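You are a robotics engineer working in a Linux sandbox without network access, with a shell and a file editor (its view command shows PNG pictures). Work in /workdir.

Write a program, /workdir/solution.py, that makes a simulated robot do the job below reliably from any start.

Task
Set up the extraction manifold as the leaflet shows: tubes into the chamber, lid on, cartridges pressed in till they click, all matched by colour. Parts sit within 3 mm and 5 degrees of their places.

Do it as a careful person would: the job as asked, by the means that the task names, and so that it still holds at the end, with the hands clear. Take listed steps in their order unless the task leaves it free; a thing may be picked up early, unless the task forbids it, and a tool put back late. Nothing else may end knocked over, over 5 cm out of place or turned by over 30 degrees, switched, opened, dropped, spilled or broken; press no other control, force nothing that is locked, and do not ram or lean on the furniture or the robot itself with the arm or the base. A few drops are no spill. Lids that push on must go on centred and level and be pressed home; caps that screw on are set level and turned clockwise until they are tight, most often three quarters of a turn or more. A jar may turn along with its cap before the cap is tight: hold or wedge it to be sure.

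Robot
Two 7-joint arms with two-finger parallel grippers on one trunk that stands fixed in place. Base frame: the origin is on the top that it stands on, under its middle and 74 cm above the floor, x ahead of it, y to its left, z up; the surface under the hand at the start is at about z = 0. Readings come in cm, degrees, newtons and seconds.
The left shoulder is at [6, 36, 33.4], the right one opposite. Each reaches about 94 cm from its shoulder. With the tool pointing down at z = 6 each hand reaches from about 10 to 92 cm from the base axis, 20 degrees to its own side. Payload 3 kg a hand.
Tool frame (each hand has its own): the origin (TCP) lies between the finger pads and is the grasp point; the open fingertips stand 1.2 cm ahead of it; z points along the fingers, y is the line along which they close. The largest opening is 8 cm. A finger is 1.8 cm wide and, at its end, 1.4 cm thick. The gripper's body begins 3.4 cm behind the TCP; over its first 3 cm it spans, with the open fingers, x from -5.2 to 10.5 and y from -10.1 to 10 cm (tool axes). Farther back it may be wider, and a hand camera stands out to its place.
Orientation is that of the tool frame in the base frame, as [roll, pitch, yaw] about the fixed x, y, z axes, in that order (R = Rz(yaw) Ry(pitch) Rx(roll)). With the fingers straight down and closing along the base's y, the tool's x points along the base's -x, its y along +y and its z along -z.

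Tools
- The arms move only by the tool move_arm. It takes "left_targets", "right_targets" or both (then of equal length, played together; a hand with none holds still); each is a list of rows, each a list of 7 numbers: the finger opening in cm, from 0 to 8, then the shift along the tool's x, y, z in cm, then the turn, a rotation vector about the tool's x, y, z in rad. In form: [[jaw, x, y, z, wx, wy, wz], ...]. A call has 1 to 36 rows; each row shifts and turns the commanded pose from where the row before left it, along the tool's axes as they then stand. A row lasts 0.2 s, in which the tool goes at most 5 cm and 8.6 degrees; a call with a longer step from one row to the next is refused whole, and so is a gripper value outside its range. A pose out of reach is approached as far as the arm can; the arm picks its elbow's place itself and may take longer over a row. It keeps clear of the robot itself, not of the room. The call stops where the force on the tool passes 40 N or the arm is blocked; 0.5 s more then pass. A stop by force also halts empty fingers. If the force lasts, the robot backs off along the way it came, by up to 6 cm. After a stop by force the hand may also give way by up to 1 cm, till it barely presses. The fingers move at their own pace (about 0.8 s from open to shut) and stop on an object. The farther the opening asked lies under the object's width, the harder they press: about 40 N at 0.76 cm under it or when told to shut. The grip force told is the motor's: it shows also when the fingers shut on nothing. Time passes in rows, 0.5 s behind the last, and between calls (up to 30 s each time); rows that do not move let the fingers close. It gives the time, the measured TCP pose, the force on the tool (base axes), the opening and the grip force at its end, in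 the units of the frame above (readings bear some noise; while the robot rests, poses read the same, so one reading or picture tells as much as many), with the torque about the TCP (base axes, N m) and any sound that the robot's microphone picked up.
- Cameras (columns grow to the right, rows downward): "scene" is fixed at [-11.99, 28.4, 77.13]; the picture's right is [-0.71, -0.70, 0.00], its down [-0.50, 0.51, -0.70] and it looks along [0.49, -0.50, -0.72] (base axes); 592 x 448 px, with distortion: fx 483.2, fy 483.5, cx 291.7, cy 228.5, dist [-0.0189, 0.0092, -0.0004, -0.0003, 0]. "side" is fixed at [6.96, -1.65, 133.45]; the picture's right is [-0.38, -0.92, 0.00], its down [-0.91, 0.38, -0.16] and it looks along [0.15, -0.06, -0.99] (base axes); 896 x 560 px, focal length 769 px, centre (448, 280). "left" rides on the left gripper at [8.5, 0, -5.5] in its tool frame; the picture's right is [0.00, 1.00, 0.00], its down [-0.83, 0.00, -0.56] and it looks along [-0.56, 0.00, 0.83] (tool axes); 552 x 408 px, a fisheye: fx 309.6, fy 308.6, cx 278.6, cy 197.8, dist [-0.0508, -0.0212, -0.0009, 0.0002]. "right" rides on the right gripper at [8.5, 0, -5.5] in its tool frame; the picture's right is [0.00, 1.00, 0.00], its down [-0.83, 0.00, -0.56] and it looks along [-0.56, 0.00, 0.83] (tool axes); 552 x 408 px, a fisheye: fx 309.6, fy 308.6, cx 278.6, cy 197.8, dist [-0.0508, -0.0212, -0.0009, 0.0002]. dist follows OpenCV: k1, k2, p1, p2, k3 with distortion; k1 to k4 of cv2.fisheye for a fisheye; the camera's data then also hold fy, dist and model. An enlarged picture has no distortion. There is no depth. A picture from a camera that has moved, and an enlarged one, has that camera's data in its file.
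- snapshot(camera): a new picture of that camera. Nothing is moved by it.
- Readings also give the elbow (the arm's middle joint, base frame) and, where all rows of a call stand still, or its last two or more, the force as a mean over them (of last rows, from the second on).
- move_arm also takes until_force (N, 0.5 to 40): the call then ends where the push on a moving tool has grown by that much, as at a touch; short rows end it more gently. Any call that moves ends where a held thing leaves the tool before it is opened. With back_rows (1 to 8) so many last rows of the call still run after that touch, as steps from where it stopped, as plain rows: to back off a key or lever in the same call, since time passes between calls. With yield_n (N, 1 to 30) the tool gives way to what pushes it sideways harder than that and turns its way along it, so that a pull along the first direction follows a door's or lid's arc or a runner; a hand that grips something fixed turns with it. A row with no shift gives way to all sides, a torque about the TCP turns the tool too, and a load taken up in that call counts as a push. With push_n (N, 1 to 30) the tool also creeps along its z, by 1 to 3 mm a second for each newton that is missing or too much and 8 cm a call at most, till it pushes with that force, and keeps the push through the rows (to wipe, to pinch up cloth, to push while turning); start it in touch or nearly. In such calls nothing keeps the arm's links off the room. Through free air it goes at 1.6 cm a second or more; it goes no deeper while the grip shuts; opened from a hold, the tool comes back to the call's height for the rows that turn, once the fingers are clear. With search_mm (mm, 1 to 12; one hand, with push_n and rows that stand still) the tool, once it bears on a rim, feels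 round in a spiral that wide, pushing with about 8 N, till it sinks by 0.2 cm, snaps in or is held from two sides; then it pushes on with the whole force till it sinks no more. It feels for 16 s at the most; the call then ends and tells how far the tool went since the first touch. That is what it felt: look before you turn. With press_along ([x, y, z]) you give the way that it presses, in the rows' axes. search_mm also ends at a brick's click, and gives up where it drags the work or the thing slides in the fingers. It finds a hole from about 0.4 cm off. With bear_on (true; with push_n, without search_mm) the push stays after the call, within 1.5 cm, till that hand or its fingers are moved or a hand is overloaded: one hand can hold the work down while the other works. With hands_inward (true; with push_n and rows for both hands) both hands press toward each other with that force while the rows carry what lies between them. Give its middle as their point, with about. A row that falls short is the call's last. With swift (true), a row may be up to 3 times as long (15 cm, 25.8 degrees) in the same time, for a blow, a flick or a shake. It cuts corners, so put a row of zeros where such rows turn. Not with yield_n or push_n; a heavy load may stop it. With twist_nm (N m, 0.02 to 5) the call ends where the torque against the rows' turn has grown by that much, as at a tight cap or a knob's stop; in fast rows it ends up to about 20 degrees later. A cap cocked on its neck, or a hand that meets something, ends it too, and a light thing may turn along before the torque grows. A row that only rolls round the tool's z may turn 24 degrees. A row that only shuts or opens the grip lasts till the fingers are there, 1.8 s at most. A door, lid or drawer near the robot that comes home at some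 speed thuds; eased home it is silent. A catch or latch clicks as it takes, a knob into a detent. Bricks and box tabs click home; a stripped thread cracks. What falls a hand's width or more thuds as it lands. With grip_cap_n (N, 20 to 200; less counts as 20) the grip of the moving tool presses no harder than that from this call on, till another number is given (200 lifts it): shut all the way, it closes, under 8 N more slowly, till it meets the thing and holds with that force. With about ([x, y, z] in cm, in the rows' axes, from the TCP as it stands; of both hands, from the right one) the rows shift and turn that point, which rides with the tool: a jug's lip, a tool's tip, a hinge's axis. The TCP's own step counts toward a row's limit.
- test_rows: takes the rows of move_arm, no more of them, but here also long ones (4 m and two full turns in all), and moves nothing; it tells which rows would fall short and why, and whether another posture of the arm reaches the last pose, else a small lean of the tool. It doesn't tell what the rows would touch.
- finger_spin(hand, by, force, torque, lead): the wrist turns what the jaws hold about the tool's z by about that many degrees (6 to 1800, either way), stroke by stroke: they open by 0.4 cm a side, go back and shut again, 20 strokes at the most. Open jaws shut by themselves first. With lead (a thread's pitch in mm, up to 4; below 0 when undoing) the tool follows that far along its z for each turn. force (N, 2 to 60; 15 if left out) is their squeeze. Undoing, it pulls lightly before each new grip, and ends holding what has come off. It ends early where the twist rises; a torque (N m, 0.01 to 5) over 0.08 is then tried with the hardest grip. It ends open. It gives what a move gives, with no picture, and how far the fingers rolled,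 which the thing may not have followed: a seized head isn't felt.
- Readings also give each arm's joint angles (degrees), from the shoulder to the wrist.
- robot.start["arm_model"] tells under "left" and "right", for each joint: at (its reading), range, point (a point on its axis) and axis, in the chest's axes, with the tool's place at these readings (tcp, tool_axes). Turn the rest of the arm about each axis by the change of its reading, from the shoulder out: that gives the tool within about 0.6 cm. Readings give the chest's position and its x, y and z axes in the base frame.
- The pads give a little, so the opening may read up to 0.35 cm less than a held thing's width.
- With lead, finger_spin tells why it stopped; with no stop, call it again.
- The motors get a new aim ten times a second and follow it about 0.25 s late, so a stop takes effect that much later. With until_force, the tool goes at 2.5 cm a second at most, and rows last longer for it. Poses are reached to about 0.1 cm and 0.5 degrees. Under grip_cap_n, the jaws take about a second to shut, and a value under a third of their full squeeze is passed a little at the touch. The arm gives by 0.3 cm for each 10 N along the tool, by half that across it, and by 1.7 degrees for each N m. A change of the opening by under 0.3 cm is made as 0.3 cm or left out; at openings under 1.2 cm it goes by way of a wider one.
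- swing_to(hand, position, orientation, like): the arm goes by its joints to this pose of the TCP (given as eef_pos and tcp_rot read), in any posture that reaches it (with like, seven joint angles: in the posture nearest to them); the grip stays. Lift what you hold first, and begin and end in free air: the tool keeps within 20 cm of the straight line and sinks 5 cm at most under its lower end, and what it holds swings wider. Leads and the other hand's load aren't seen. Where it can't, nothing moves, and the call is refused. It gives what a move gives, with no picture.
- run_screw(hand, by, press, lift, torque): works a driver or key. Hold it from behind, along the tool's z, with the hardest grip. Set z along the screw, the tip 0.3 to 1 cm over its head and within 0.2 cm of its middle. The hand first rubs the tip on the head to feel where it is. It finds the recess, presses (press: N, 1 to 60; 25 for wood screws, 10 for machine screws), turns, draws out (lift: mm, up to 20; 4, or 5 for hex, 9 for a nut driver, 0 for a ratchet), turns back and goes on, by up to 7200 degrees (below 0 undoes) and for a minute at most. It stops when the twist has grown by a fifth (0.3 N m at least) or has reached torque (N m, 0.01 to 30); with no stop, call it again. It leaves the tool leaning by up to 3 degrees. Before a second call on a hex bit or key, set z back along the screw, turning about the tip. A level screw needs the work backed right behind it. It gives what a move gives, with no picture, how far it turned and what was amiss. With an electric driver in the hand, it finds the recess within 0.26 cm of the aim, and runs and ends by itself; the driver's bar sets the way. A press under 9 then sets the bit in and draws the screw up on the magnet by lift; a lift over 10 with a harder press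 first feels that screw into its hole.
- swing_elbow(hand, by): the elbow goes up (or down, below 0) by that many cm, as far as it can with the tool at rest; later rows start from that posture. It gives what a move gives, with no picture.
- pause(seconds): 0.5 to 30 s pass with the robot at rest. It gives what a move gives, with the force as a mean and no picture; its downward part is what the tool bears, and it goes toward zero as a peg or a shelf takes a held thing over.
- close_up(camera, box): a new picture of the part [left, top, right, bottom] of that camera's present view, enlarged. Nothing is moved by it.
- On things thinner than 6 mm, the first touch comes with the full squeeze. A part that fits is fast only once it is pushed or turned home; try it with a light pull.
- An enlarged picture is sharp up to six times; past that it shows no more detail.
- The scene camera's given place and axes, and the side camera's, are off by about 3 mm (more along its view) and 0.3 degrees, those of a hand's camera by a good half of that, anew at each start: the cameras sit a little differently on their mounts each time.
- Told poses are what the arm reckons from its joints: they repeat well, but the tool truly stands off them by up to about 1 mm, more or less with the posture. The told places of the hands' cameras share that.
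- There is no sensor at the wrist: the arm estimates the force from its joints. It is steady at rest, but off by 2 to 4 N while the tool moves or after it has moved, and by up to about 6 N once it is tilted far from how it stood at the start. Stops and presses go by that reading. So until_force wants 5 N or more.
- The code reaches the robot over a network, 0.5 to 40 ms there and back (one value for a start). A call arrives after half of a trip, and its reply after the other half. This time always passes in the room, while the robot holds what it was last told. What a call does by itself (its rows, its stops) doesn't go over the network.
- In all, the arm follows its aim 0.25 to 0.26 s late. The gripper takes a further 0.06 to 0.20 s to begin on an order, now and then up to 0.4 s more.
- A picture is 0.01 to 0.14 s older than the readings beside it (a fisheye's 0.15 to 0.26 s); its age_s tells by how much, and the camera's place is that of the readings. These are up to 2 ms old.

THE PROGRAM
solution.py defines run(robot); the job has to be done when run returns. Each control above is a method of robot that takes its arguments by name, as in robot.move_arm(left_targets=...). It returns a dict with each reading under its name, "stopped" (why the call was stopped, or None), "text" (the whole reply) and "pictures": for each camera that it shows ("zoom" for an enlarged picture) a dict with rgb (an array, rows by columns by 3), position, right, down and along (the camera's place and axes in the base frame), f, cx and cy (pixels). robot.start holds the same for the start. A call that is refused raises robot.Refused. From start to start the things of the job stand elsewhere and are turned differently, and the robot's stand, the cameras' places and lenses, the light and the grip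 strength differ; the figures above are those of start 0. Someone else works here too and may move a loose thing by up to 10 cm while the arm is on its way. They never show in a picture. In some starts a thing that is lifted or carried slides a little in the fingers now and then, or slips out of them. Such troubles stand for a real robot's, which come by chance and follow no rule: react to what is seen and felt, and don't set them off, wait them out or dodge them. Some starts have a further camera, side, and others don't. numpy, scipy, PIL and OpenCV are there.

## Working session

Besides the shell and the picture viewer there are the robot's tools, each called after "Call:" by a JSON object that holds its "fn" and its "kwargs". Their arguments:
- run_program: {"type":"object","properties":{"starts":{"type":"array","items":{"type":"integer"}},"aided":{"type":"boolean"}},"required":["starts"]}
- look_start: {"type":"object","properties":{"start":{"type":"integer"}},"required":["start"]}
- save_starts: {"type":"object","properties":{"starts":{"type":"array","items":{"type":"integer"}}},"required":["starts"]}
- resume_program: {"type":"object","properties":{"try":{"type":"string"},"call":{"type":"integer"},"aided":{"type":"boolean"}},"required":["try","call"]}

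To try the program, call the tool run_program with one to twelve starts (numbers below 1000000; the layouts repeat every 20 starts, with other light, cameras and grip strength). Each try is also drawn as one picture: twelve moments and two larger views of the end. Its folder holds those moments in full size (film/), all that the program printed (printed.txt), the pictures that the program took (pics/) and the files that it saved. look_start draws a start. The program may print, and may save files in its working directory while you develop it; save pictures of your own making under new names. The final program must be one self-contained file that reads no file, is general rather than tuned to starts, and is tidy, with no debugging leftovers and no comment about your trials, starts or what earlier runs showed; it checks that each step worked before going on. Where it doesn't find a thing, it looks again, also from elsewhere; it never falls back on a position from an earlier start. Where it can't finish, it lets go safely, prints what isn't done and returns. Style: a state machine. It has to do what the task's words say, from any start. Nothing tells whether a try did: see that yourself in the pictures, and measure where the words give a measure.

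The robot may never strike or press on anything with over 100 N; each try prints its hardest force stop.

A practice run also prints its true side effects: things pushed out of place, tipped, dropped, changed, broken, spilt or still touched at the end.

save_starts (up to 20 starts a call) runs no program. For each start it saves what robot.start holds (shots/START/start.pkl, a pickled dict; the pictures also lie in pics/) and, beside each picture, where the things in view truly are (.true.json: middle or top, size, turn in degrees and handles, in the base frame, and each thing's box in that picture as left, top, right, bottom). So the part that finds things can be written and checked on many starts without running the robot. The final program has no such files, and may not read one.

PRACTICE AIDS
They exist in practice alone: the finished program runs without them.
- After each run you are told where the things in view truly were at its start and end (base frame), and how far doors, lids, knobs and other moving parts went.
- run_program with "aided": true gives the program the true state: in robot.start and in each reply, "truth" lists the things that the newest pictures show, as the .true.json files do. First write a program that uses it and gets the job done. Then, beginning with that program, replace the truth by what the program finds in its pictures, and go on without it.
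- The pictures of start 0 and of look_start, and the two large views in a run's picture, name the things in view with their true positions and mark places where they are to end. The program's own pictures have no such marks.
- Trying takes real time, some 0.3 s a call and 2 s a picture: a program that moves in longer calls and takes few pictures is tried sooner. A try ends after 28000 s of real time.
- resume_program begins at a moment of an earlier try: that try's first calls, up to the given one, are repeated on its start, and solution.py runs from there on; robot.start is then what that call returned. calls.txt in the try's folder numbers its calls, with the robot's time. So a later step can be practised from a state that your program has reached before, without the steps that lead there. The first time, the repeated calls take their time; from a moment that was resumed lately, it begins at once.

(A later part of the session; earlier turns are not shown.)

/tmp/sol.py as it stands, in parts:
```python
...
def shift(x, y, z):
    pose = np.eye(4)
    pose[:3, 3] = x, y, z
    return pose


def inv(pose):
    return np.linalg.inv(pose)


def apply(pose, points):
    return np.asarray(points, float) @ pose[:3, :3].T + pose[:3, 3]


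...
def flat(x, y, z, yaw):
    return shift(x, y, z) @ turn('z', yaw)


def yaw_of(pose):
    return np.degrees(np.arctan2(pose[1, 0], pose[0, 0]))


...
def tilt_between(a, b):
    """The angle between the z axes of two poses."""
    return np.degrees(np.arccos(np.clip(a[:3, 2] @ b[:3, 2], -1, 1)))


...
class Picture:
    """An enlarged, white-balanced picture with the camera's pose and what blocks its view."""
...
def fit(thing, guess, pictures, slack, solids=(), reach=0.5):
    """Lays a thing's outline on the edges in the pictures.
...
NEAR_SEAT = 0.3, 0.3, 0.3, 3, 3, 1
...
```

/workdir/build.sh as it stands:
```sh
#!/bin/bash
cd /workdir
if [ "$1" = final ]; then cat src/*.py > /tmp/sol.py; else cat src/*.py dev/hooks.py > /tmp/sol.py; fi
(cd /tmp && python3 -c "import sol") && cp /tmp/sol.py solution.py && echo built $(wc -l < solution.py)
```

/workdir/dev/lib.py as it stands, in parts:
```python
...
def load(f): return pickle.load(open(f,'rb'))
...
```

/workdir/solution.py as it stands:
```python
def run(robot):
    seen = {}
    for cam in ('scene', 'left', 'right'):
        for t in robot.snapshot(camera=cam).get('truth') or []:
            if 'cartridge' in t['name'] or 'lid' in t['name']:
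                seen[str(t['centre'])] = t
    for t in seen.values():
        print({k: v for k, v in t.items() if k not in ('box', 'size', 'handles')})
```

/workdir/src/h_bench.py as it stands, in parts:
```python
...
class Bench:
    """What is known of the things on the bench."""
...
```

```bash
cd /workdir && cat src/e_things.py src/h_bench.py
```

```text
# --------------------------------------------------------------------------- the things

PLACES = {'red': -6.0, 'yellow': -2.0, 'green': 2.0, 'blue': 6.0}
RESTS, LOOSE = (0.5, 0.5, 0.06, 0.2, 0.2, 5), (0.7, 0.7, 0.7, 12, 12, 5)
NEAR_SEAT = 0.3, 0.3, 0.3, 3, 3, 1


class Pads:
    """The open finger pads as their own camera should see them."""

    def __init__(self, mount):
        rows = []
        for side in (1, -1):
            for a, b, outward in (((-0.88, 4.05, -0.52), (-0.88, 4.75, -0.52), (-1, 0, 0)),
                                  ((-0.88, 4.0, -0.48), (-0.88, 4.0, 0.05), (0, -1, 0)),
                                  ((0.88, 4.1, 0.99), (0.88, 4.75, 0.99), (0, 0, 1)),
                                  ((0.88, 4.955, -0.4), (0.88, 4.955, 0.75), (0, 1, 0)),
                                  ((-0.8, 4.82, -0.52), (0.7, 4.82, -0.52), (0, 1, 0))):
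                a, b, outward = np.array([a, b, outward]) * [1, side, 1]
                rows.append(line(apply(inv(mount), a), apply(inv(mount), b),
                                 outward @ mount[:3, :3], 'dark', 12))
        self.rows = np.vstack(rows)

    def outline(self, eye):
        return self.rows


class Thing:
    """Something on the bench: its pose once it is found, its outline and its solids."""
    MIDDLE, SHARE, GUESSES = (0, 0, 0), 0.35, 24
    solids = ()
    doubt = 0.0  # how much better than usual a fit has to be to show that it has not moved

    def __init__(self, name, colour=None):
        self.name, self.colour, self.pose = name, colour, None

    def body(self):
        return [] if self.pose is None else placed(self.solids, self.pose)

    def screens(self):
        """Those of its solids that cannot be seen through."""
        return self.body()

    def skin(self):
        return np.vstack([solid.skin(0.9) for solid in self.solids])

    def settle(self, pose):
        """A guess of its pose set onto its support, and how far that may be off."""
        return flat(*pose[:2, 3], 0, yaw_of(pose)), RESTS

    def agrees(self, pose, share, hits, pictures):
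        """Whether a fit is good enough to be believed."""
        return share > self.SHARE and hits > 25

    def mistakable(self, pose):
        """Other poses in which it looks much the same."""
        return []


class Board(Thing):
    """A slate-blue plate with something standing on it."""
    TOP, HALF, GUESSES = 0.8, (0, 0), 60

    def outline(self, eye):
        return frame(*self.HALF, self.TOP - 0.1, 'slate')


class Holder(Board):
    HALF = 9.5, 4
    solids = [box((-9.5, 9.5), (-4, 4), (0, Board.TOP)), box((-8.5, 8.5), (-1.7, 1.7), (0, 3.4))]


class Tray(Board):
    HALF, PEGS = (10, 7.2), [(x, 5.2) for x in (-6.6, -2.2, 2.2, 6.6)]
    solids = ([box((-10, 10), (-7.2, 7.2), (0, Board.TOP))]
              + [cylinder(0.75, 0, 1.9, *peg) for peg in PEGS])

    def outline(self, eye):
        return np.vstack([super().outline(eye)]
                         + [arc((*peg, 1.9), 0.25, 'dark', count=6) for peg in self.PEGS])

    def mistakable(self, pose):
        return [pose @ turn('z', 180)]


class Leaflet(Thing):
    """Its frame is at its lower front edge, with x into the stand."""
    LEAN, WIDTH, LENGTH, SHARE = 30, 42, 29.7, 0.62

    def outline(self, eye):
        side = self.LENGTH * turn('y', self.LEAN)[:3, 2]
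        corners = np.array([[0, -0.5, 0], [0, 0.5, 0]]) * self.WIDTH
        return np.vstack([line(corner, corner + side, corner, 'any', 30) for corner in corners])

    def span(self, low, high):
        """Covers wherever the sheet can reach, given the part of it that was seen."""
        sheet = box((-0.2, 12), (min(low, high - self.WIDTH) - 0.5,
                                 max(high, low + self.WIDTH) + 0.5), (-1, 31))
        self.solids = [sheet.moved(turn('y', self.LEAN))]


class Chamber(Thing):
    RACK, RIM, SHARE = 4.62, 9.6, 0.3
    GAUGE = box((9, 13), (-2.4, 2.4), (3, 9))
    BRIM = ([box((-9.1, 9.1), (y - 0.4, y + 0.4), (9.3, 9.6)) for y in (-3.7, 3.7)]
            + [box((x - 0.4, x + 0.4), (-4.1, 4.1), (9.3, 9.6)) for x in (-8.7, 8.7)])
    doubt = 0.15
    solids = [box((-9, 9), (3.5, 4), (0, RIM)), box((-9, 9), (-4, -3.5), (0, RIM)),
              box((8.5, 9), (-4, 4), (0, RIM)), box((-9, -8.5), (-4, 4), (0, RIM)),
              box((-9.4, 9.4), (-4.4, 4.4), (0, 1)), GAUGE]

    def screens(self):
        return [] if self.pose is None else placed(self.BRIM, self.pose)

    def outline(self, eye):
        foot = frame(9.37, 4.37, 0.08, 'dark', count=20)
        rows = [foot[((eye - foot[:, :3]) * unit(foot[:, 6:9])).sum(1) > 1]]
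        for colour, x in PLACES.items():
            rows += [arc((x, 0, self.RACK), 1.475, colour),
                     arc((x, 0, self.RACK), 1.0, colour, (-1, 0), count=12)]
        rows = np.vstack(rows)
        return np.vstack([rows[~self.GAUGE.hides(eye, rows[:, :3])],
                          frame(9.02, 4.02, 9.55, 'mint'), frame(8.38, 3.38, 9.55, 'mint', -1)])


class Lid(Thing):
    """Its frame is under its lip. It is taken by two ports, the middle ones if they can be."""
    PLATE, BAR, PORT, PITCH = 1.4, 2.63, 3.57, 4.0
    SEAT, SHARE = 9.0, 0.5
    WIDTH, OPEN_TO_TAKE, OPEN_TO_LEAVE, SINK, SPINS = 5.4, 6.6, 6.4, 0.0, (0,)
    SNUG, SLID, PIVOTS = (0.06, 0.25, 0.25, 4, 1, 3), (0.1, 0.5, 0.4, 12, 2, 6), (-15, 15)
    VANTAGE, POISE, FOOT, TOLERANCE, SKEW = 10.5, 1.6, (0, 0, 0), 0.07, 1.2
    ENTERED, SEATED, PUSH = 0.4, 0.22, 22
    solids = ([box((-9, 9), (-4, 4), (0, PLATE)), box((-8, 8), (-1.3, 1.3), (PLATE, BAR))]
              + [cylinder(0.7, 2.6, 3.6, x) for x in PLACES.values()])

    def settle(self, pose):
        for support in (0, Board.TOP, self.SEAT):
            if abs(pose[2, 3] - support) < 0.25 and tilt_between(pose, np.eye(4)) < 1.2:
                return flat(*pose[:2, 3], support, yaw_of(pose)), RESTS
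        return pose, LOOSE

    def perched(self):
        """Whether a corner stands so high that its lip has to be on the chamber's rim."""
        return self.body()[0].high[2] > self.SEAT + self.PLATE + 0.33

    def top_grips(self, lean):
        """Cost and grip of the ways to take it from above."""
        tips = 1.2 * np.cos(np.radians(lean)) + 0.9 * abs(np.sin(np.radians(lean)))
        return [(6.0 * (x != 0), pointing_down((x, 0, self.BAR + 0.14 + tips), yaw, lean))
                for x in (0, -self.PITCH, self.PITCH) for yaw in (90, -90)]

    def centred(self, held):
        """Its pose in the tool's frame once the pads have shut on it."""
        return shift(0, self.PITCH * round(held[1, 3] / self.PITCH) - held[1, 3], 0) @ held

    def outline(self, eye):
        rows = [frame(9.05, 4.01, 1.23, 'any', count=6)]
        for colour, x in PLACES.items():
            port = Barrel(eye, 0.672, x)
            rows += [port.rear(self.PORT, 1, colour), port.front(self.BAR, -1, colour),
                     port.sides(self.BAR, self.PORT, colour, 3)]
        return np.vstack(rows)


class Rod(Thing):
    """A tube or a cartridge. Its frame is at its mouth, with z out of it."""
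    RADIUS, STORED = 0.8, 8.3
    WIDTH, OPEN_TO_TAKE, SPINS = 1.6, 3.2, range(0, 360, 15)
    SNUG, SLID = (0.08, 0.04, 0.25, 0.6, 3, 1), (0.4, 0.04, 0.3, 0.6, 10, 1)
    PIVOTS = -27, -19, -10, 10, 19, 27

    def settle(self, pose):
        return pose, (0.5, 0.5, 0.1, 2, 2, 1) if pose[2, 2] > 0.98 else (*LOOSE[:5], 1)

    def top_grips(self, lean):
        """Cost and grip of the ways to take it from above."""
        return [(0.0, pointing_down((0, 0, -self.GRIP), 0, lean))]

    def centred(self, held):
        """Its pose in the tool's frame once the pads have shut on it."""
        axis, depth = held[:3, 2], held[:3, 2] @ held[:3, 3]
        x, _, z = apply(held, [0, 0, -depth])
        return shift(x, 0, z) @ turn('y', np.degrees(np.arctan2(*axis[::2]))) @ shift(0, 0, depth)

    def mistakable(self, pose):
        middle = shift(*self.MIDDLE)
        return [] if pose[2, 2] > 0.7 else [pose @ middle @ turn('x', 180) @ inv(middle)]

    def agrees(self, pose, share, hits, pictures):
        band = apply(pose, self.MIDDLE)
        misses = (np.cross(band - p.eye, p.rays(p.patches(self.colour))) for p in pictures)
        return (super().agrees(pose, share, hits, pictures)
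                and any((np.linalg.norm(miss, axis=1) < 1.1).any() for miss in misses))


class Tube(Rod):
    LENGTH, BAND = 7.5, (-2.27, -0.73)
    MIDDLE, SEAT, SHARE = (0, 0, -1.5), 8.55, 0.42
    GRIP, OPEN_TO_LEAVE, SINK = 0.4, 2.2, 0.0
    VANTAGE, POISE, FOOT, TOLERANCE, SKEW = 10.5, 4.6, (0, 0, -LENGTH), 0.12, 2.0
    ENTERED, SEATED, PUSH = 3.2, 0.4, 12
    solids = [cylinder(Rod.RADIUS, -LENGTH, 0)]

    def outline(self, eye):
        band, glass = Barrel(eye, 0.805), Barrel(eye, 0.76)
        low, high = self.BAND
        ball = (0.8 - self.LENGTH) * UP
        view = unit(eye - ball)
        side = unit(np.cross(UP, view))
        angles = np.linspace(-1.2, 1.2, 9)[:, None]
        spokes = np.cos(angles) * np.cross(side, view) + np.sin(angles) * side
        return np.vstack([band.sides(low, high, self.colour, 8),
                          band.front(low, -1, self.colour), band.front(high, 1, self.colour),
                          arc((0, 0, 0), 0.78, 'any', count=16), glass.sides(ball[2], low, 'any'),
                          edges(ball + 0.76 * spokes, np.cross(view, spokes), spokes, 'any')])


class Cartridge(Rod):
    LENGTH, BAND, BODY = 7.3, (-3.4, -1.45), -6.4
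    MIDDLE, SEAT, SHARE = (0, 0, -2.4), 10.05, 0.52
    GRIP, OPEN_TO_LEAVE, SINK = 1.4, 2.8, 0.3
    VANTAGE, POISE, FOOT, TOLERANCE, SKEW = 4.0, 1.35, (0, 0, -LENGTH), 0.07, 2.0
    FLANGE = cylinder(1.05, -0.2, 0)
    solids = [FLANGE, cylinder(Rod.RADIUS, BODY, 0), cylinder(0.2, -LENGTH, BODY)]

    def outline(self, eye):
        band, body, flange, tip = (Barrel(eye, radius) for radius in (0.795, 0.795, 1.053, 0.19))
        low, high = self.BAND
        barrel = np.vstack([band.sides(low, high, self.colour, 8),
                            band.front(low, -1, self.colour), band.front(high, 1, self.colour),
                            body.sides(self.BODY, low, 'any'), body.front(self.BODY, -1, 'any')])
        nose = tip.sides(-self.LENGTH, self.BODY, 'any', 6)
        rows = [barrel[~self.FLANGE.hides(eye, barrel[:, :3], 0.05)],
                nose[~self.solids[1].hides(eye, nose[:, :3], 0.05)], flange.front(-0.05, 1, 'any')]
        if eye[2] > 0.19 * np.hypot(*eye[:2]):
            rows += [arc((0, 0, 0), 0.62, 'dark', count=16), flange.rear(-0.05, 1, 'any')]
        return np.vstack(rows)


# --------------------------------------------------------------------------- the bench

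FIXTURES = [box((-20, 120), (-100, 100), (-10, 0)), box((-5, 8), (-5, 5), (0, 70)),
            cylinder(11.7, 0, 40, 6, 36), cylinder(11.7, 0, 40, 6, -36)]


class Bench:
    """What is known of the things on the bench."""

    def __init__(self):
        self.chamber, self.lid = Chamber('chamber'), Lid('lid')
        self.leaflet = Leaflet('leaflet')
        self.tubes = [Tube(f'{colour} tube', colour) for colour in COLOURS]
        self.cartridges = [Cartridge(f'{colour} cartridge', colour) for colour in COLOURS]
        self.tray, self.holder = Tray('tray'), Holder('tube holder')
        self.parts = [*self.tubes, self.lid, *self.cartridges]
        self.things = [self.chamber, self.leaflet, self.tray, self.holder, *self.parts]
        self.placed, self.done = set(), set()
        self.decoys = collections.defaultdict(list)
        self.lost = True

    def due(self):
        """The parts of the first step that is not finished."""
        for step in (self.tubes, [self.lid], self.cartridges):
            if left := [part for part in step if part not in self.done]:
                return left
        return []

    def base(self):
        """What shows where the manifold stands."""
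        return self.lid if self.lid in self.done else self.chamber

    def seat(self, part):
        """Where a part belongs."""
        if part is self.lid:
            return self.chamber.pose @ shift(0, 0, part.SEAT)
        base = self.lid if part in self.cartridges else self.chamber
        return base.pose @ shift(PLACES[part.colour], 0, part.SEAT)

    def in_place(self, part, within=0.35):
        """Whether a part is at its seat; a cartridge is judged by its tip, which snaps in."""
        seat = self.seat(part)
        point, tilt = (part.FOOT, 20) if isinstance(part, Cartridge) else (part.MIDDLE, 6)
        distance = np.linalg.norm(apply(part.pose, point) - apply(seat, point))
        perched = part is self.lid and part.perched()
        return distance < within and tilt_between(part.pose, seat) < tilt and not perched

    def bodies(self, *but):
        return [solid for thing in self.things if thing not in but for solid in thing.body()]

    def obstacles(self, *but):
        return FIXTURES + self.bodies(*but)

    def occluders(self, thing):
        return [solid for other in self.things if other is not thing for solid in other.screens()]

    def deck(self):
        """The height of the tallest loose thing, wherever it may stand by now."""
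        if self.placed & set(self.cartridges):
            return Lid.SEAT + Cartridge.SEAT
        return Lid.SEAT + Lid.PORT if self.lid in self.placed else Chamber.RIM

    def guesses(self, thing, pictures):
        screen = self.leaflet.body()
        if thing is self.chamber:
            heights = thing.RACK, Tube.SEAT + Tube.MIDDLE[2]
            return [pose for z in heights for pose in row_guesses(pictures, 0, z, screen)]
        if thing is self.lid:
            levels = [(z, 3.3) for z in (0, Board.TOP, 2.0, thing.SEAT, thing.SEAT + 0.6)]
            if thing in self.done:
                levels = [(thing.SEAT, 3.3), (thing.SEAT, Cartridge.SEAT + Cartridge.MIDDLE[2])]
            return [pose for level in levels for pose in row_guesses(pictures, *level, screen)]
        if isinstance(thing, Board):
            return board_guesses(pictures, thing, self.tray.body() if thing is self.holder else [])
        return rod_guesses(pictures, thing, screen + self.look_alikes(thing))

    def look_alikes(self, rod):
        """Solids round whatever else bears the colour of this tube or cartridge."""
        twin = self.cartridges[COLOURS.index(rod.colour)]
        likes = [(self.lid, cylinder(1.0, 2.3, 3.9, PLACES[rod.colour])),
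                 (self.chamber, box((-9.3, 9.3), (-4.3, 4.3), (0, Chamber.RIM))),
                 (twin, cylinder(1.1, -4, -0.8))]
        return self.decoys[rod] + [solid.moved(thing.pose) for thing, solid in likes
                                   if thing is not rod and thing.pose is not None]

    def locate(self, thing, pictures):
        """Measures a thing where it was last; tells whether it is still there."""
        pose = best_fit(thing, [thing.pose], pictures, self.occluders(thing), doubt=thing.doubt)
        if pose is None:
            thing.doubt /= 2
        return self.put(thing, pose)

    def search(self, thing, pictures):
        """Looks for a thing anywhere in the pictures; tells whether it is found."""
        guesses = [*self.guesses(thing, pictures)] + ([] if thing.pose is None else [thing.pose])
        taken = self.look_alikes(thing) if isinstance(thing, Rod) else []
        pose = best_fit(thing, guesses, pictures, self.occluders(thing), taken)
        if pose is None and taken and thing in self.due() and self.base().pose is not None:
            holes = [self.base().pose @ shift(x, 0, thing.SEAT + 0.2) for x in PLACES.values()]
            pose = best_fit(thing, holes, pictures, self.occluders(thing))
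        return self.put(thing, pose)

    def sunk(self, points):
        """How deep points seem to lie in the bench or in a board."""
        ground = np.zeros(len(points))
        for board in (self.tray, self.holder):
            if board.pose is not None:
                beyond = np.abs(apply(inv(board.pose), points)[:, :2]) - board.HALF
                ground[beyond.max(1) < -0.4] = board.TOP
        return (ground - points[:, 2]).max()

    def put(self, thing, pose):
        """Notes a thing's pose, if there is one; what is already assembled goes with it."""
        if pose is None:
            return False
        if isinstance(thing, Rod) and pose[2, 2] < 0.7:
            pose = raised(pose, np.clip(self.sunk(apply(pose, thing.skin)), 0, 0.35))
        thing.pose = pose
        if thing is self.base():
            if thing is self.lid and gap(pose, self.seat(thing))[0] > 0.7:
                self.chamber.pose = flat(*pose[:2, 3], 0, yaw_of(pose))
            for part in self.done - {self.lid}:
                part.pose = self.seat(part)
        return True

    def read(self, pictures, held=None):
        """Finds everything afresh; tells whether the manifold and all that is due are found."""
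        find_leaflet(self.leaflet, pictures)
        things = [self.lid, self.chamber, *self.cartridges, self.tray, self.holder, *self.tubes]
        loose = set(things) - self.done - {self.chamber, held}
        for thing in loose:
            thing.pose = None
        found = [thing for thing in things
                 if (thing in loose or thing is self.base()) and self.search(thing, pictures)]
        self.lost = self.base() not in found
        wanted = [] if held else [self.leaflet, *self.due()]
        return not self.lost and all(thing.pose is not None for thing in wanted)
```

```bash
cd /workdir && cat src/g_hands.py; cat dev/fshow.py; ls runs/047_start203/pics | tail -12
```

```text
# --------------------------------------------------------------------------- the hands

class Trouble(Exception):
    """A step did not go as it should."""


class Refusal(Trouble):
    """The robot did not accept a call."""


class Unseen(Trouble):
    """A picture does not show a thing where it should be."""


class OutOfReach(Trouble):
    """An arm does not get to a pose, and nothing has been disturbed."""

    def __init__(self, arm, pose):
        super().__init__(f'the {arm.hand} hand does not get where it is needed')
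        self.arm, self.pose = arm, pose


class Arm:
    """One arm with its gripper and camera, and the part that it carries."""

    def __init__(self, robot, hand, readings):
        self.robot, self.hand, self.readings = robot, hand, readings
        self.kinematics = Kinematics(robot.start, hand)
        self.side = self.kinematics.side
        self.lens = robot.start['pictures'][hand]
        camera = shift(*self.lens['position'])
        camera[:3, :3] = np.transpose([self.lens[axis] for axis in ('right', 'down', 'along')])
        self.mount = inv(self.pose) @ camera
        self.gains = None
        self.opening, self.gripped = 8.0, 0.0
        self.part = self.held = self.taken = None
        self.parked = self.still = self.calibrated = self.clicked = False

    @property
    def pose(self):
        pose = shift(*self.readings[self.hand + '_eef_pos'])
        angles = self.readings[self.hand + '_tcp_rot']
        pose[:3, :3] = Rotation.from_euler('xyz', angles, degrees=True).as_matrix()
        return pose

    @property
    def joints(self):
        return np.array(self.readings[self.hand + '_joint angles'])

    @property
    def width(self):
        return self.readings[self.hand + '_grip_width']

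    def body(self):
        return placed(PALM + finger_solids(self.width), self.pose)

    def skin(self):
        """Points all over the hand and its part, in the tool's frame."""
        skin = hand_skin(self.width)
        return skin if self.part is None else np.vstack([skin, apply(self.held, self.part.skin)])

    def call(self, control, **arguments):
        try:
            reply = getattr(self.robot, control)(**arguments)
        except self.robot.Refused as refusal:
            raise Refusal(f'the {self.hand} arm refused a move: {refusal}')
        self.readings.update(reply)
        self.still = control == 'pause'
        self.clicked |= any(sound in str(reply.get('heard')) for sound in ('snap', 'click'))
        if self.part is not None:
            part = self.part
            part.pose = self.pose @ self.held
            if self.width < self.gripped - 0.7:
                self.part = part.pose = None
                raise Trouble(f'the {part.name} slipped out of the fingers')
        return reply

    def rows(self, poses, pace):
        rows, at = [], self.pose
        for goal in poses:
            distance, angle = gap(at, goal)
            count = int(np.ceil(max(distance / pace, angle / 8, 1)))
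            stops = [blend(at, goal, i / count) for i in range(count + 1)]
            rows += [[self.opening, *step_between(a, b).tolist()] for a, b in zip(stops, stops[1:])]
            at = goal
        return rows

    def follow(self, poses, pace=4.0, **limits):
        """Goes through the poses by 'pace' cm a row; gives the last reply."""
        rows = self.rows(poses, pace)
        self.parked = False
        for first in range(0, len(rows), 36):
            reply = self.call('move_arm', **{self.hand + '_targets': rows[first:first + 36]},
                              **limits)
            if reply['stopped']:
                break
        return reply

    def swing(self, pose, posture):
        angles = Rotation.from_matrix(pose[:3, :3]).as_euler('xyz', degrees=True)
        self.call('swing_to', hand=self.hand, position=pose[:3, 3].tolist(),
                  orientation=angles.tolist(), like=posture.tolist())

    def is_at(self, pose, within=0.4):
        distance, angle = gap(self.pose, pose)
        return distance < within and angle < 7 * within

    def rehearse(self, *poses):
        rows = self.rows(poses, 3.0)[:36]
        if 'fall short' in self.robot.test_rows(**{self.hand + '_targets': rows})['text']:
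            raise OutOfReach(self, poses[-1])

    def creep(self, *poses):
        """Goes slowly through poses near things, and backs off from any touch."""
        start = self.pose
        if self.follow(poses, 0.5, until_force=9)['stopped'] and not self.is_at(poses[-1], 0.3):
            gone = gap(start, self.pose)[0]
            self.follow([blend(self.pose, start, min(1.0, 1.5 / (gone + 0.01)))], 1.0)
            raise Trouble(f'the {self.hand} hand touched something on its way')
        if not self.is_at(poses[-1]):
            raise Trouble(f'the {self.hand} hand fell short')

    def press(self, depth, force, pace):
        """Goes straight down until the push has grown by the force; gives the reply."""
        goal = raised(self.pose, -depth)
        reply = self.follow([goal], pace, until_force=force)
        give = self.pose[2, 3] - goal[2, 3]
        if not reply['stopped'] and give > 0.15:
            self.follow([raised(self.pose, give)], 0.5)
        return reply

    def set_fingers(self, opening, **limits):
        self.opening = opening
        self.follow([self.pose], **limits)

    def grasp(self, part, width):
        """Shuts the fingers, softly at first; they have to stop at the part's width."""
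        opening = self.opening
        for squeeze in (20, 200):
            self.set_fingers(0.0, grip_cap_n=squeeze)
        if abs(self.width - width) > 0.35:
            self.set_fingers(opening)
            raise Trouble(f'the fingers missed the {part.name}')
        held = inv(self.pose) @ part.pose
        self.held = self.taken = part.centred(held) if width == part.WIDTH else held
        self.part, self.gripped, self.clicked = part, self.width, False

    def release(self, opening):
        self.part = None
        self.set_fingers(opening)

    def window(self, points, margin):
        """The box in the fisheye picture that holds the points with a margin in cm."""
        local = apply(inv(self.pose @ self.mount), np.atleast_2d(points))
        off_axis = np.hypot(local[:, :1], local[:, 1:2]) + 1e-9
        angle = np.arctan2(off_axis, local[:, 2:])
        angle *= 1 + self.lens['dist'][0] * angle ** 2 + self.lens['dist'][1] * angle ** 4
        centre = self.lens['cx'], self.lens['cy']
        pixels = centre + self.lens['f'] * angle * local[:, :2] / off_axis
        border = self.lens['f'] * margin / np.linalg.norm(local, axis=1, keepdims=True)
        low = np.clip((pixels - border).min(0), [70, 0], [420, 320])
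        high = np.clip((pixels + border).max(0), low + 60, [484, 384])
        return [int(v) for v in (*low, *high)]

    def zoom(self, window):
        if not self.still:
            self.call('pause', seconds=0.5)
        return self.robot.close_up(camera=self.hand, box=window)['pictures']['zoom']

    def develop(self, data, tool):
        return Picture(data, tool @ self.mount, self.gains, placed(finger_solids(self.width), tool))

    def look(self, points, margin=1.0):
        data = self.zoom(self.window(points, margin))
        return self.develop(data, self.pose)

    def calibrate(self):
        """Finds how the camera sits on its mount, from the sight of the open finger pads."""
        windows = [self.window(apply(self.pose, [0, y, 0.2]), 1.7) for y in (-4.4, 4.4)]
        pictures = [Picture(self.zoom(window), np.eye(4), 1) for window in windows]
        pads, errors = Pads(self.mount), itertools.product((-0.7, -0.35, 0, 0.35, 0.7), repeat=3)
        pose = max((fit(pads, shift(*error), pictures, [0.18] * 6) for error in errors),
                   key=lambda found: found[1])[0]
        pose, share, _ = fit(pads, shift(*pose[:3, 3]), pictures, [0.18] * 6)
        if share > 0.8:
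            self.mount, self.calibrated = self.mount @ inv(pose), True

    def refit(self, picture, screens=()):
        """Measures how the part sits in the fingers: as it was taken, slid, or pivoted."""
        part, fits = self.part, []
        changes = [(0.08, np.eye(4), part.SNUG)]
        changes += [(0.0, shift(aside, 0, 0), part.SLID) for aside in (0, -0.7, 0.7)]
        changes += [(-0.05, turn('y', angle), part.SLID) for angle in part.PIVOTS]
        for slides in ((0.6, 0, -0.5, -1.0), (1.2, 1.7, 2.2)):
            guesses = [(bonus, raised(self.pose @ change @ self.taken, slide), slack)
                       for bonus, change, slack in changes for slide in slides]
            for bonus, guess, slack in guesses + [(0.0, part.pose, part.SLID)]:
                pose, share, hits = fit(part, guess, [picture], slack, screens, 0.45)
                if part.agrees(pose, 1.2 * share, hits, [picture]):
                    fits.append((share + bonus, pose))
            if fits:
                break
        else:
            raise Unseen(f'the {part.name} is not seen in the fingers')
        part.pose = max(fits, key=lambda found: found[0])[1]
        self.held = inv(self.pose) @ part.pose
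import sys,os,json,cv2,numpy as np
d=sys.argv[1];lo,hi=int(sys.argv[2]),int(sys.argv[3]);cols=int(sys.argv[4]);sz=int(sys.argv[5]);ims=[]
for n in sorted(int(f[:-9]) for f in os.listdir(d+'/pics') if f.endswith('zoom.png')):
    j=json.load(open(f'{d}/pics/{n:03d}_zoom.json'))
    if lo<=n<=hi and j['position'][2]<42:
        im=cv2.imread(f'{d}/pics/{n:03d}_zoom.png');s=sz/max(im.shape[:2]);im=cv2.resize(im,None,fx=s,fy=s,interpolation=cv2.INTER_AREA)
        im=cv2.copyMakeBorder(im,0,sz-im.shape[0],0,sz-im.shape[1],0);cv2.putText(im,str(n),(2,14),0,.5,(255,0,255),2);ims.append(im)
while len(ims)%cols: ims.append(0*ims[0])
cv2.imwrite('/tmp/a.png',np.vstack([np.hstack(ims[i:i+cols]) for i in range(0,len(ims),cols)]));print(len(ims))
488_zoom.json
488_zoom.png
496_zoom.json
496_zoom.png
499_zoom.json
499_zoom.png
507_zoom.json
507_zoom.png
512_zoom.json
512_zoom.png
515_zoom.json
515_zoom.png
```

```bash
cd /workdir && export OMP_NUM_THREADS=1 OPENBLAS_NUM_THREADS=1 && ./build.sh final && cat > dev/t_tilt.py <<'EOF'
import sys,json,cv2,numpy as np
sys.path.insert(0,'/workdir')
from solution import *
d='runs/047_start203'
pics=[]
for n in (512,515):
    j=json.load(open(f'{d}/pics/{n}_zoom.json'))
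    j['rgb']=cv2.imread(f'{d}/pics/{n}_zoom.png')[...,::-1]
    pose=shift(*j['position']);pose[:3,:3]=np.transpose([j[a] for a in('right','down','along')])
    pics.append(Picture(j,pose,1.0))
    print(j['position'])
b=Bench()
lid=b.lid
lid.pose=flat(27.1,5.8,9,-152)
for yaw in (-152,28):
    pose,share,hits=fit(lid,flat(27.1,5.8,9,yaw),pics,NEAR_SEAT)
    print('lid',pose[:3,3].round(2),yaw_of(pose),tilt_between(pose,np.eye(4)),share,hits)
    if share>0.4: lid.pose=pose
for c in b.cartridges:
    seat=b.seat(c)
    pose,share,hits=fit(c,seat,pics,NEAR_SEAT)
    print(c.name,apply(pose,(0,0,-3.65)).round(2),apply(seat,(0,0,-3.65)).round(2),'tilt',round(tilt_between(pose,seat),1),round(share,2),round(hits),apply(inv(seat)@pose,c.FOOT).round(2))
EOF
python3 dev/t_tilt.py
```

```text
built 1987
[22.02, 12.75, 29.68]
[15.08, 9.0, 29.7]
lid [27.02  5.79  8.96] -151.42771678920434 0.8356430927752716 0.5065351541910297 132.71221039804976
lid [27.01  5.85  9.01] 28.53575103241789 1.2400801079715547 0.18424392113936516 48.45615125965304
blue cartridge [21.41  3.01 15.42] [21.68  2.98 15.33] tilt 5.1 0.82 152 [ 0.    0.09 -7.19]
green cartridge [25.24  4.82 15.4 ] [25.19  4.89 15.35] tilt 0.0 0.83 159 [-0.01  0.08 -7.26]
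yellow cartridge [28.76  6.75 15.4 ] [28.71  6.8  15.37] tilt 0.5 0.88 168 [-0.04  0.06 -7.27]
red cartridge [32.27  8.67 15.43] [32.22  8.72 15.39] tilt 0.9 0.84 104 [-0.08  0.07 -7.26]
```

```bash
cd /workdir && sed -n 425,467p runs/047_start203/calls.txt | tr '\n' ';'; echo; ls runs/047_start203/pics | grep png | tail -12; ls runs/047_start203/film; cat dev/hooks.py; cat dev/res180.py
```

```text
425 748.8 s move_arm;426 749.9 s pause;427 749.9 s close_up;428 752.1 s move_arm;429 753.8 s move_arm;430 755.1 s move_arm;431 756.2 s move_arm;432 758.2 s move_arm;433 764.4 s move_arm;434 768.1 s move_arm;435 769.1 s pause;436 769.2 s close_up;437 769.6 s test_rows;438 773.6 s move_arm;439 774.6 s pause;440 774.7 s close_up;441 776.2 s move_arm;442 780.1 s move_arm;443 781.3 s move_arm;444 784.1 s move_arm;445 785.3 s move_arm;446 788.1 s move_arm;447 789.1 s pause;448 789.2 s close_up;449 794.0 s move_arm;450 795.1 s pause;451 795.1 s close_up;452 800.5 s move_arm;453 801.7 s move_arm;454 802.5 s move_arm;455 803.6 s move_arm;456 805.0 s move_arm;457 806.0 s pause;458 806.0 s close_up;459 807.6 s move_arm;460 808.5 s move_arm;461 810.5 s move_arm;462 811.5 s pause;463 811.6 s close_up;464 812.5 s move_arm;465 813.6 s pause;466 813.6 s close_up;467 819.3 s move_arm;
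454_zoom.png
460_zoom.png
469_zoom.png
471_zoom.png
474_zoom.png
484_zoom.png
488_zoom.png
496_zoom.png
499_zoom.png
507_zoom.png
512_zoom.png
515_zoom.png
00_0s.png
01_23s.png
02_48s.png
03_118s.png
04_153s.png
05_198s.png
06_253s.png
07_316s.png
08_398s.png
09_553s.png
10_682s.png
11_819s.png


# ---- DEV HOOKS
import pickle, time, os
np.set_printoptions(precision=2, suppress=True, linewidth=200)
_LOG = open('log.txt', 'w'); _T0 = time.time(); _D = dict(n=0, job=None, truth={}, calls=0)
def _log(*a): print(*a, file=_LOG, flush=True)
def _pp(T): return f"[{T[0,3]:.2f} {T[1,3]:.2f} {T[2,3]:.2f}|z {T[0,2]:.3f} {T[1,2]:.3f} {T[2,2]:.2f}|yaw {yaw_of(T):.1f}]"
_TN = {Tube: ('collection tube', (0, 0, -3.75)), Cartridge: ('extraction cartridge', (0, 0, -3.65)), Lid: ('manifold lid', (0, 0, 1.8)), Chamber: ('manifold chamber', (1.75, 0, 4.8))}
def _truth(thing, pose):
    if type(thing) not in _TN: return ''
    name, m = _TN[type(thing)]; c = apply(pose, m); v = _D['truth'].get(name)
    if not v: return ''
    x = min(v, key=lambda x: np.linalg.norm(c - x['centre']))
    return f"ERR {c - x['centre']} tilt {tilt_between(pose, np.eye(4)):.1f}/{x['tilt']}"
_call = Arm.call
def _hcall(self, control, **k):
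    f = getattr(self.robot, control)
    class P:
        Refused = self.robot.Refused
    def g(**k):
        r = f(**k); _D['calls'] += 1
        if control != 'pause':
            rows = k.get(self.hand + '_targets', [])
            _log(f"   #{_D['calls']} t{r['clock']:.0f} {self.hand[0]} {control if control!='move_arm' else ''} n{len(rows)}", {a: b for a, b in k.items() if 'targets' not in a} or '', np.array(r[self.hand + '_eef_pos']), 'F', r[self.hand + '_ft_force'], 'w', r[self.hand + '_grip_width'], 'q' + str([round(v) for v in r[self.hand + '_joint angles']]).replace(' ', '') if len(rows) > 7 and len(k) == 1 or not rows else '', (r['stopped'] or '')[:110], r.get('heard') or '')
        return r
    robot = self.robot; self.robot = P(); setattr(self.robot, control, g)
    try: return _call(self, control, **k)
    finally: self.robot = robot
Arm.call = _hcall
def _hzoom(self, window):
    if not self.still: self.call('pause', seconds=0.5)
    r = self.robot.close_up(camera=self.hand, box=window); _D['calls'] += 1
    if r.get('truth'):
        _D['truth'] = {}
        for x in r['truth']: _D['truth'].setdefault(x['name'], []).append(x)
    z = dict(r['pictures']['zoom']); z['n'] = _D['calls']; z['truth'] = r.get('truth')
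    return z
Arm.zoom = _hzoom
_pinit = Picture.__init__
def _hpinit(self, data, *a, **k):
    _pinit(self, data, *a, **k); self.n = data['n']; self.data = data; self.gains = a[1]
Picture.__init__ = _hpinit
def _save(p):
    if not os.path.exists(f'p{p.n}.pkl'):
        pickle.dump(dict(jpg=cv2.imencode('.jpg', p.data['rgb'], [cv2.IMWRITE_JPEG_QUALITY, 97, cv2.IMWRITE_JPEG_SAMPLING_FACTOR, cv2.IMWRITE_JPEG_SAMPLING_FACTOR_444])[1], data={a: p.data[a] for a in ('f', 'cx', 'cy', 'truth')}, pose=p.pose, gains=p.gains, blockers=[(s.pose, s.half, s.radius) for s in p.blockers]), open(f'p{p.n}.pkl', 'wb'))
_fit = fit; _FITS = []
def fit(thing, guess, pictures, slack, solids=(), reach=0.5):
    r = _fit(thing, guess, pictures, slack, solids, reach)
    for p in pictures: _save(p)
    if not _D.get('quiet'):
        name = getattr(thing, 'name', 'pads'); d = gap(guess, r[0])
        _log(f"  fit{len(_FITS)} {name} p{[p.n for p in pictures]} share {r[1]:.2f} hits {r[2]:.0f} moved {d[0]:.2f}/{d[1]:.1f}", _pp(r[0]), _truth(thing, r[0]))
        _FITS.append(dict(name=name, guess=guess, pics=[p.n for p in pictures], slack=slack, solids=[(s.pose, s.half, s.radius) for s in solids], reach=reach, result=r, state=_D.get('state'), tool={a.hand: a.pose for a in _D['job'].arms}))
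        pickle.dump(_FITS, open('fits.pkl', 'wb'))
    return r
_read = Bench.read
def _hread(self, pictures, *a):
    _D['quiet'] = True; t = time.time(); r = _read(self, pictures, *a); _D['quiet'] = False
    _log(f'  read {[p.n for p in pictures]} {time.time()-t:.0f}s')
    for th in self.things: _log('    ', th.name, None if th.pose is None else _pp(th.pose))
    return r
Bench.read = _hread
def _wrap(name):
    f = getattr(Job, name)
    def g(self):
        _D['job'] = self; _D['state'] = name
        _log(f"== {name.upper()} {getattr(self.part, 'name', '')} #{_D['calls']} real {time.time()-_T0:.0f}")
        try: r = f(self)
        except Trouble as e: _log('!! TROUBLE', name, e); raise
        except Exception: _log('!! CRASH', name, __import__('traceback').format_exc()); raise
        if r in (State.INSPECT, State.FETCH):
            k = self.pick; m = inv(k.grip)[:3, 2]
            _log(f"  pick {k.part.name} {k.arm.hand} tilt {np.degrees(np.arctan2(-m[0], -m[2])):.0f} depth {-k.grip[2,3]:.1f} open {k.opening} regrip {k.regrip}", _pp(k.part.pose @ k.grip))
        return r
    setattr(Job, name, g)
for _s in list(State)[:-1]: _wrap(_s.name.lower())
_sweep = Pilot.sweep
def _hsweep(self, arm, goal, posture):
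    _sweep(self, arm, goal, posture); d = gap(arm.pose, goal)
    if np.abs(arm.joints - posture).max() > 20 or d[0] > 0.4 or d[1] > 3: _log('  POSTURE want', posture.round(), 'got', arm.joints.round(), _pp(goal), f'off {d[0]:.1f}/{d[1]:.0f}')
Pilot.sweep = _hsweep
_height = Job.height
def _hheight(self):
    h = _height(self); _log(f'  height {h:.2f}'); return h
Job.height = _hheight
_refit = Arm.refit
def _hrefit(self, picture, screens=()):
    _D['quiet'] = True; before = self.held
    try: _refit(self, picture, screens)
    finally: _D['quiet'] = False
    h = self.held; ax = h[:3, 2]; fit(self.part, self.part.pose, [picture], [0.01] * 6, screens, reach=0.1)
    _log(f"  inhand x {h[0,3]-self.taken[0,3]:+.2f} z {h[2,3]-self.taken[2,3]:+.2f} turned {gap(h, self.taken)[1]:.1f}")
Arm.refit = _hrefit
def _hrehearse(self, *poses):
    r = self.robot.test_rows(**{self.hand + '_targets': self.rows(poses, 3.0)[:36]}); _D['calls'] += 1
    if 'fall short' in r['text']:
        _log('  REHEARSE', r['text'][:400]); raise OutOfReach(self, poses[-1])
Arm.rehearse = _hrehearse

# ---- DEV: resume 044_start180 at its end, with only the red cartridge left
def _resume(robot):
    import pickle
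    old = pickle.load(open('/workdir/shots/0/start.pkl', 'rb')) if os.path.exists('/workdir/shots/0/start.pkl') else None
    print('keys', [k for k in robot.start if k in ('arm_model', 'pictures', 'chest position')], list(robot.start.get('pictures', {})), old is not None)
    robot.start.setdefault('pictures', {})
    for h in ('left', 'right'):
        robot.start['pictures'][h] = robot.snapshot(camera=h)['pictures'][h]
    if 'arm_model' not in robot.start: robot.start['arm_model'] = old['arm_model']
    job = Job(robot); b = job.bench
    b.chamber.pose = flat(33.1, -14.6, 0, -1); b.lid.pose = b.seat(b.lid)
    for p in b.tubes + [b.lid] + b.cartridges[:3]:
        p.pose = b.seat(p); b.done.add(p); b.placed.add(p)
    return job
```

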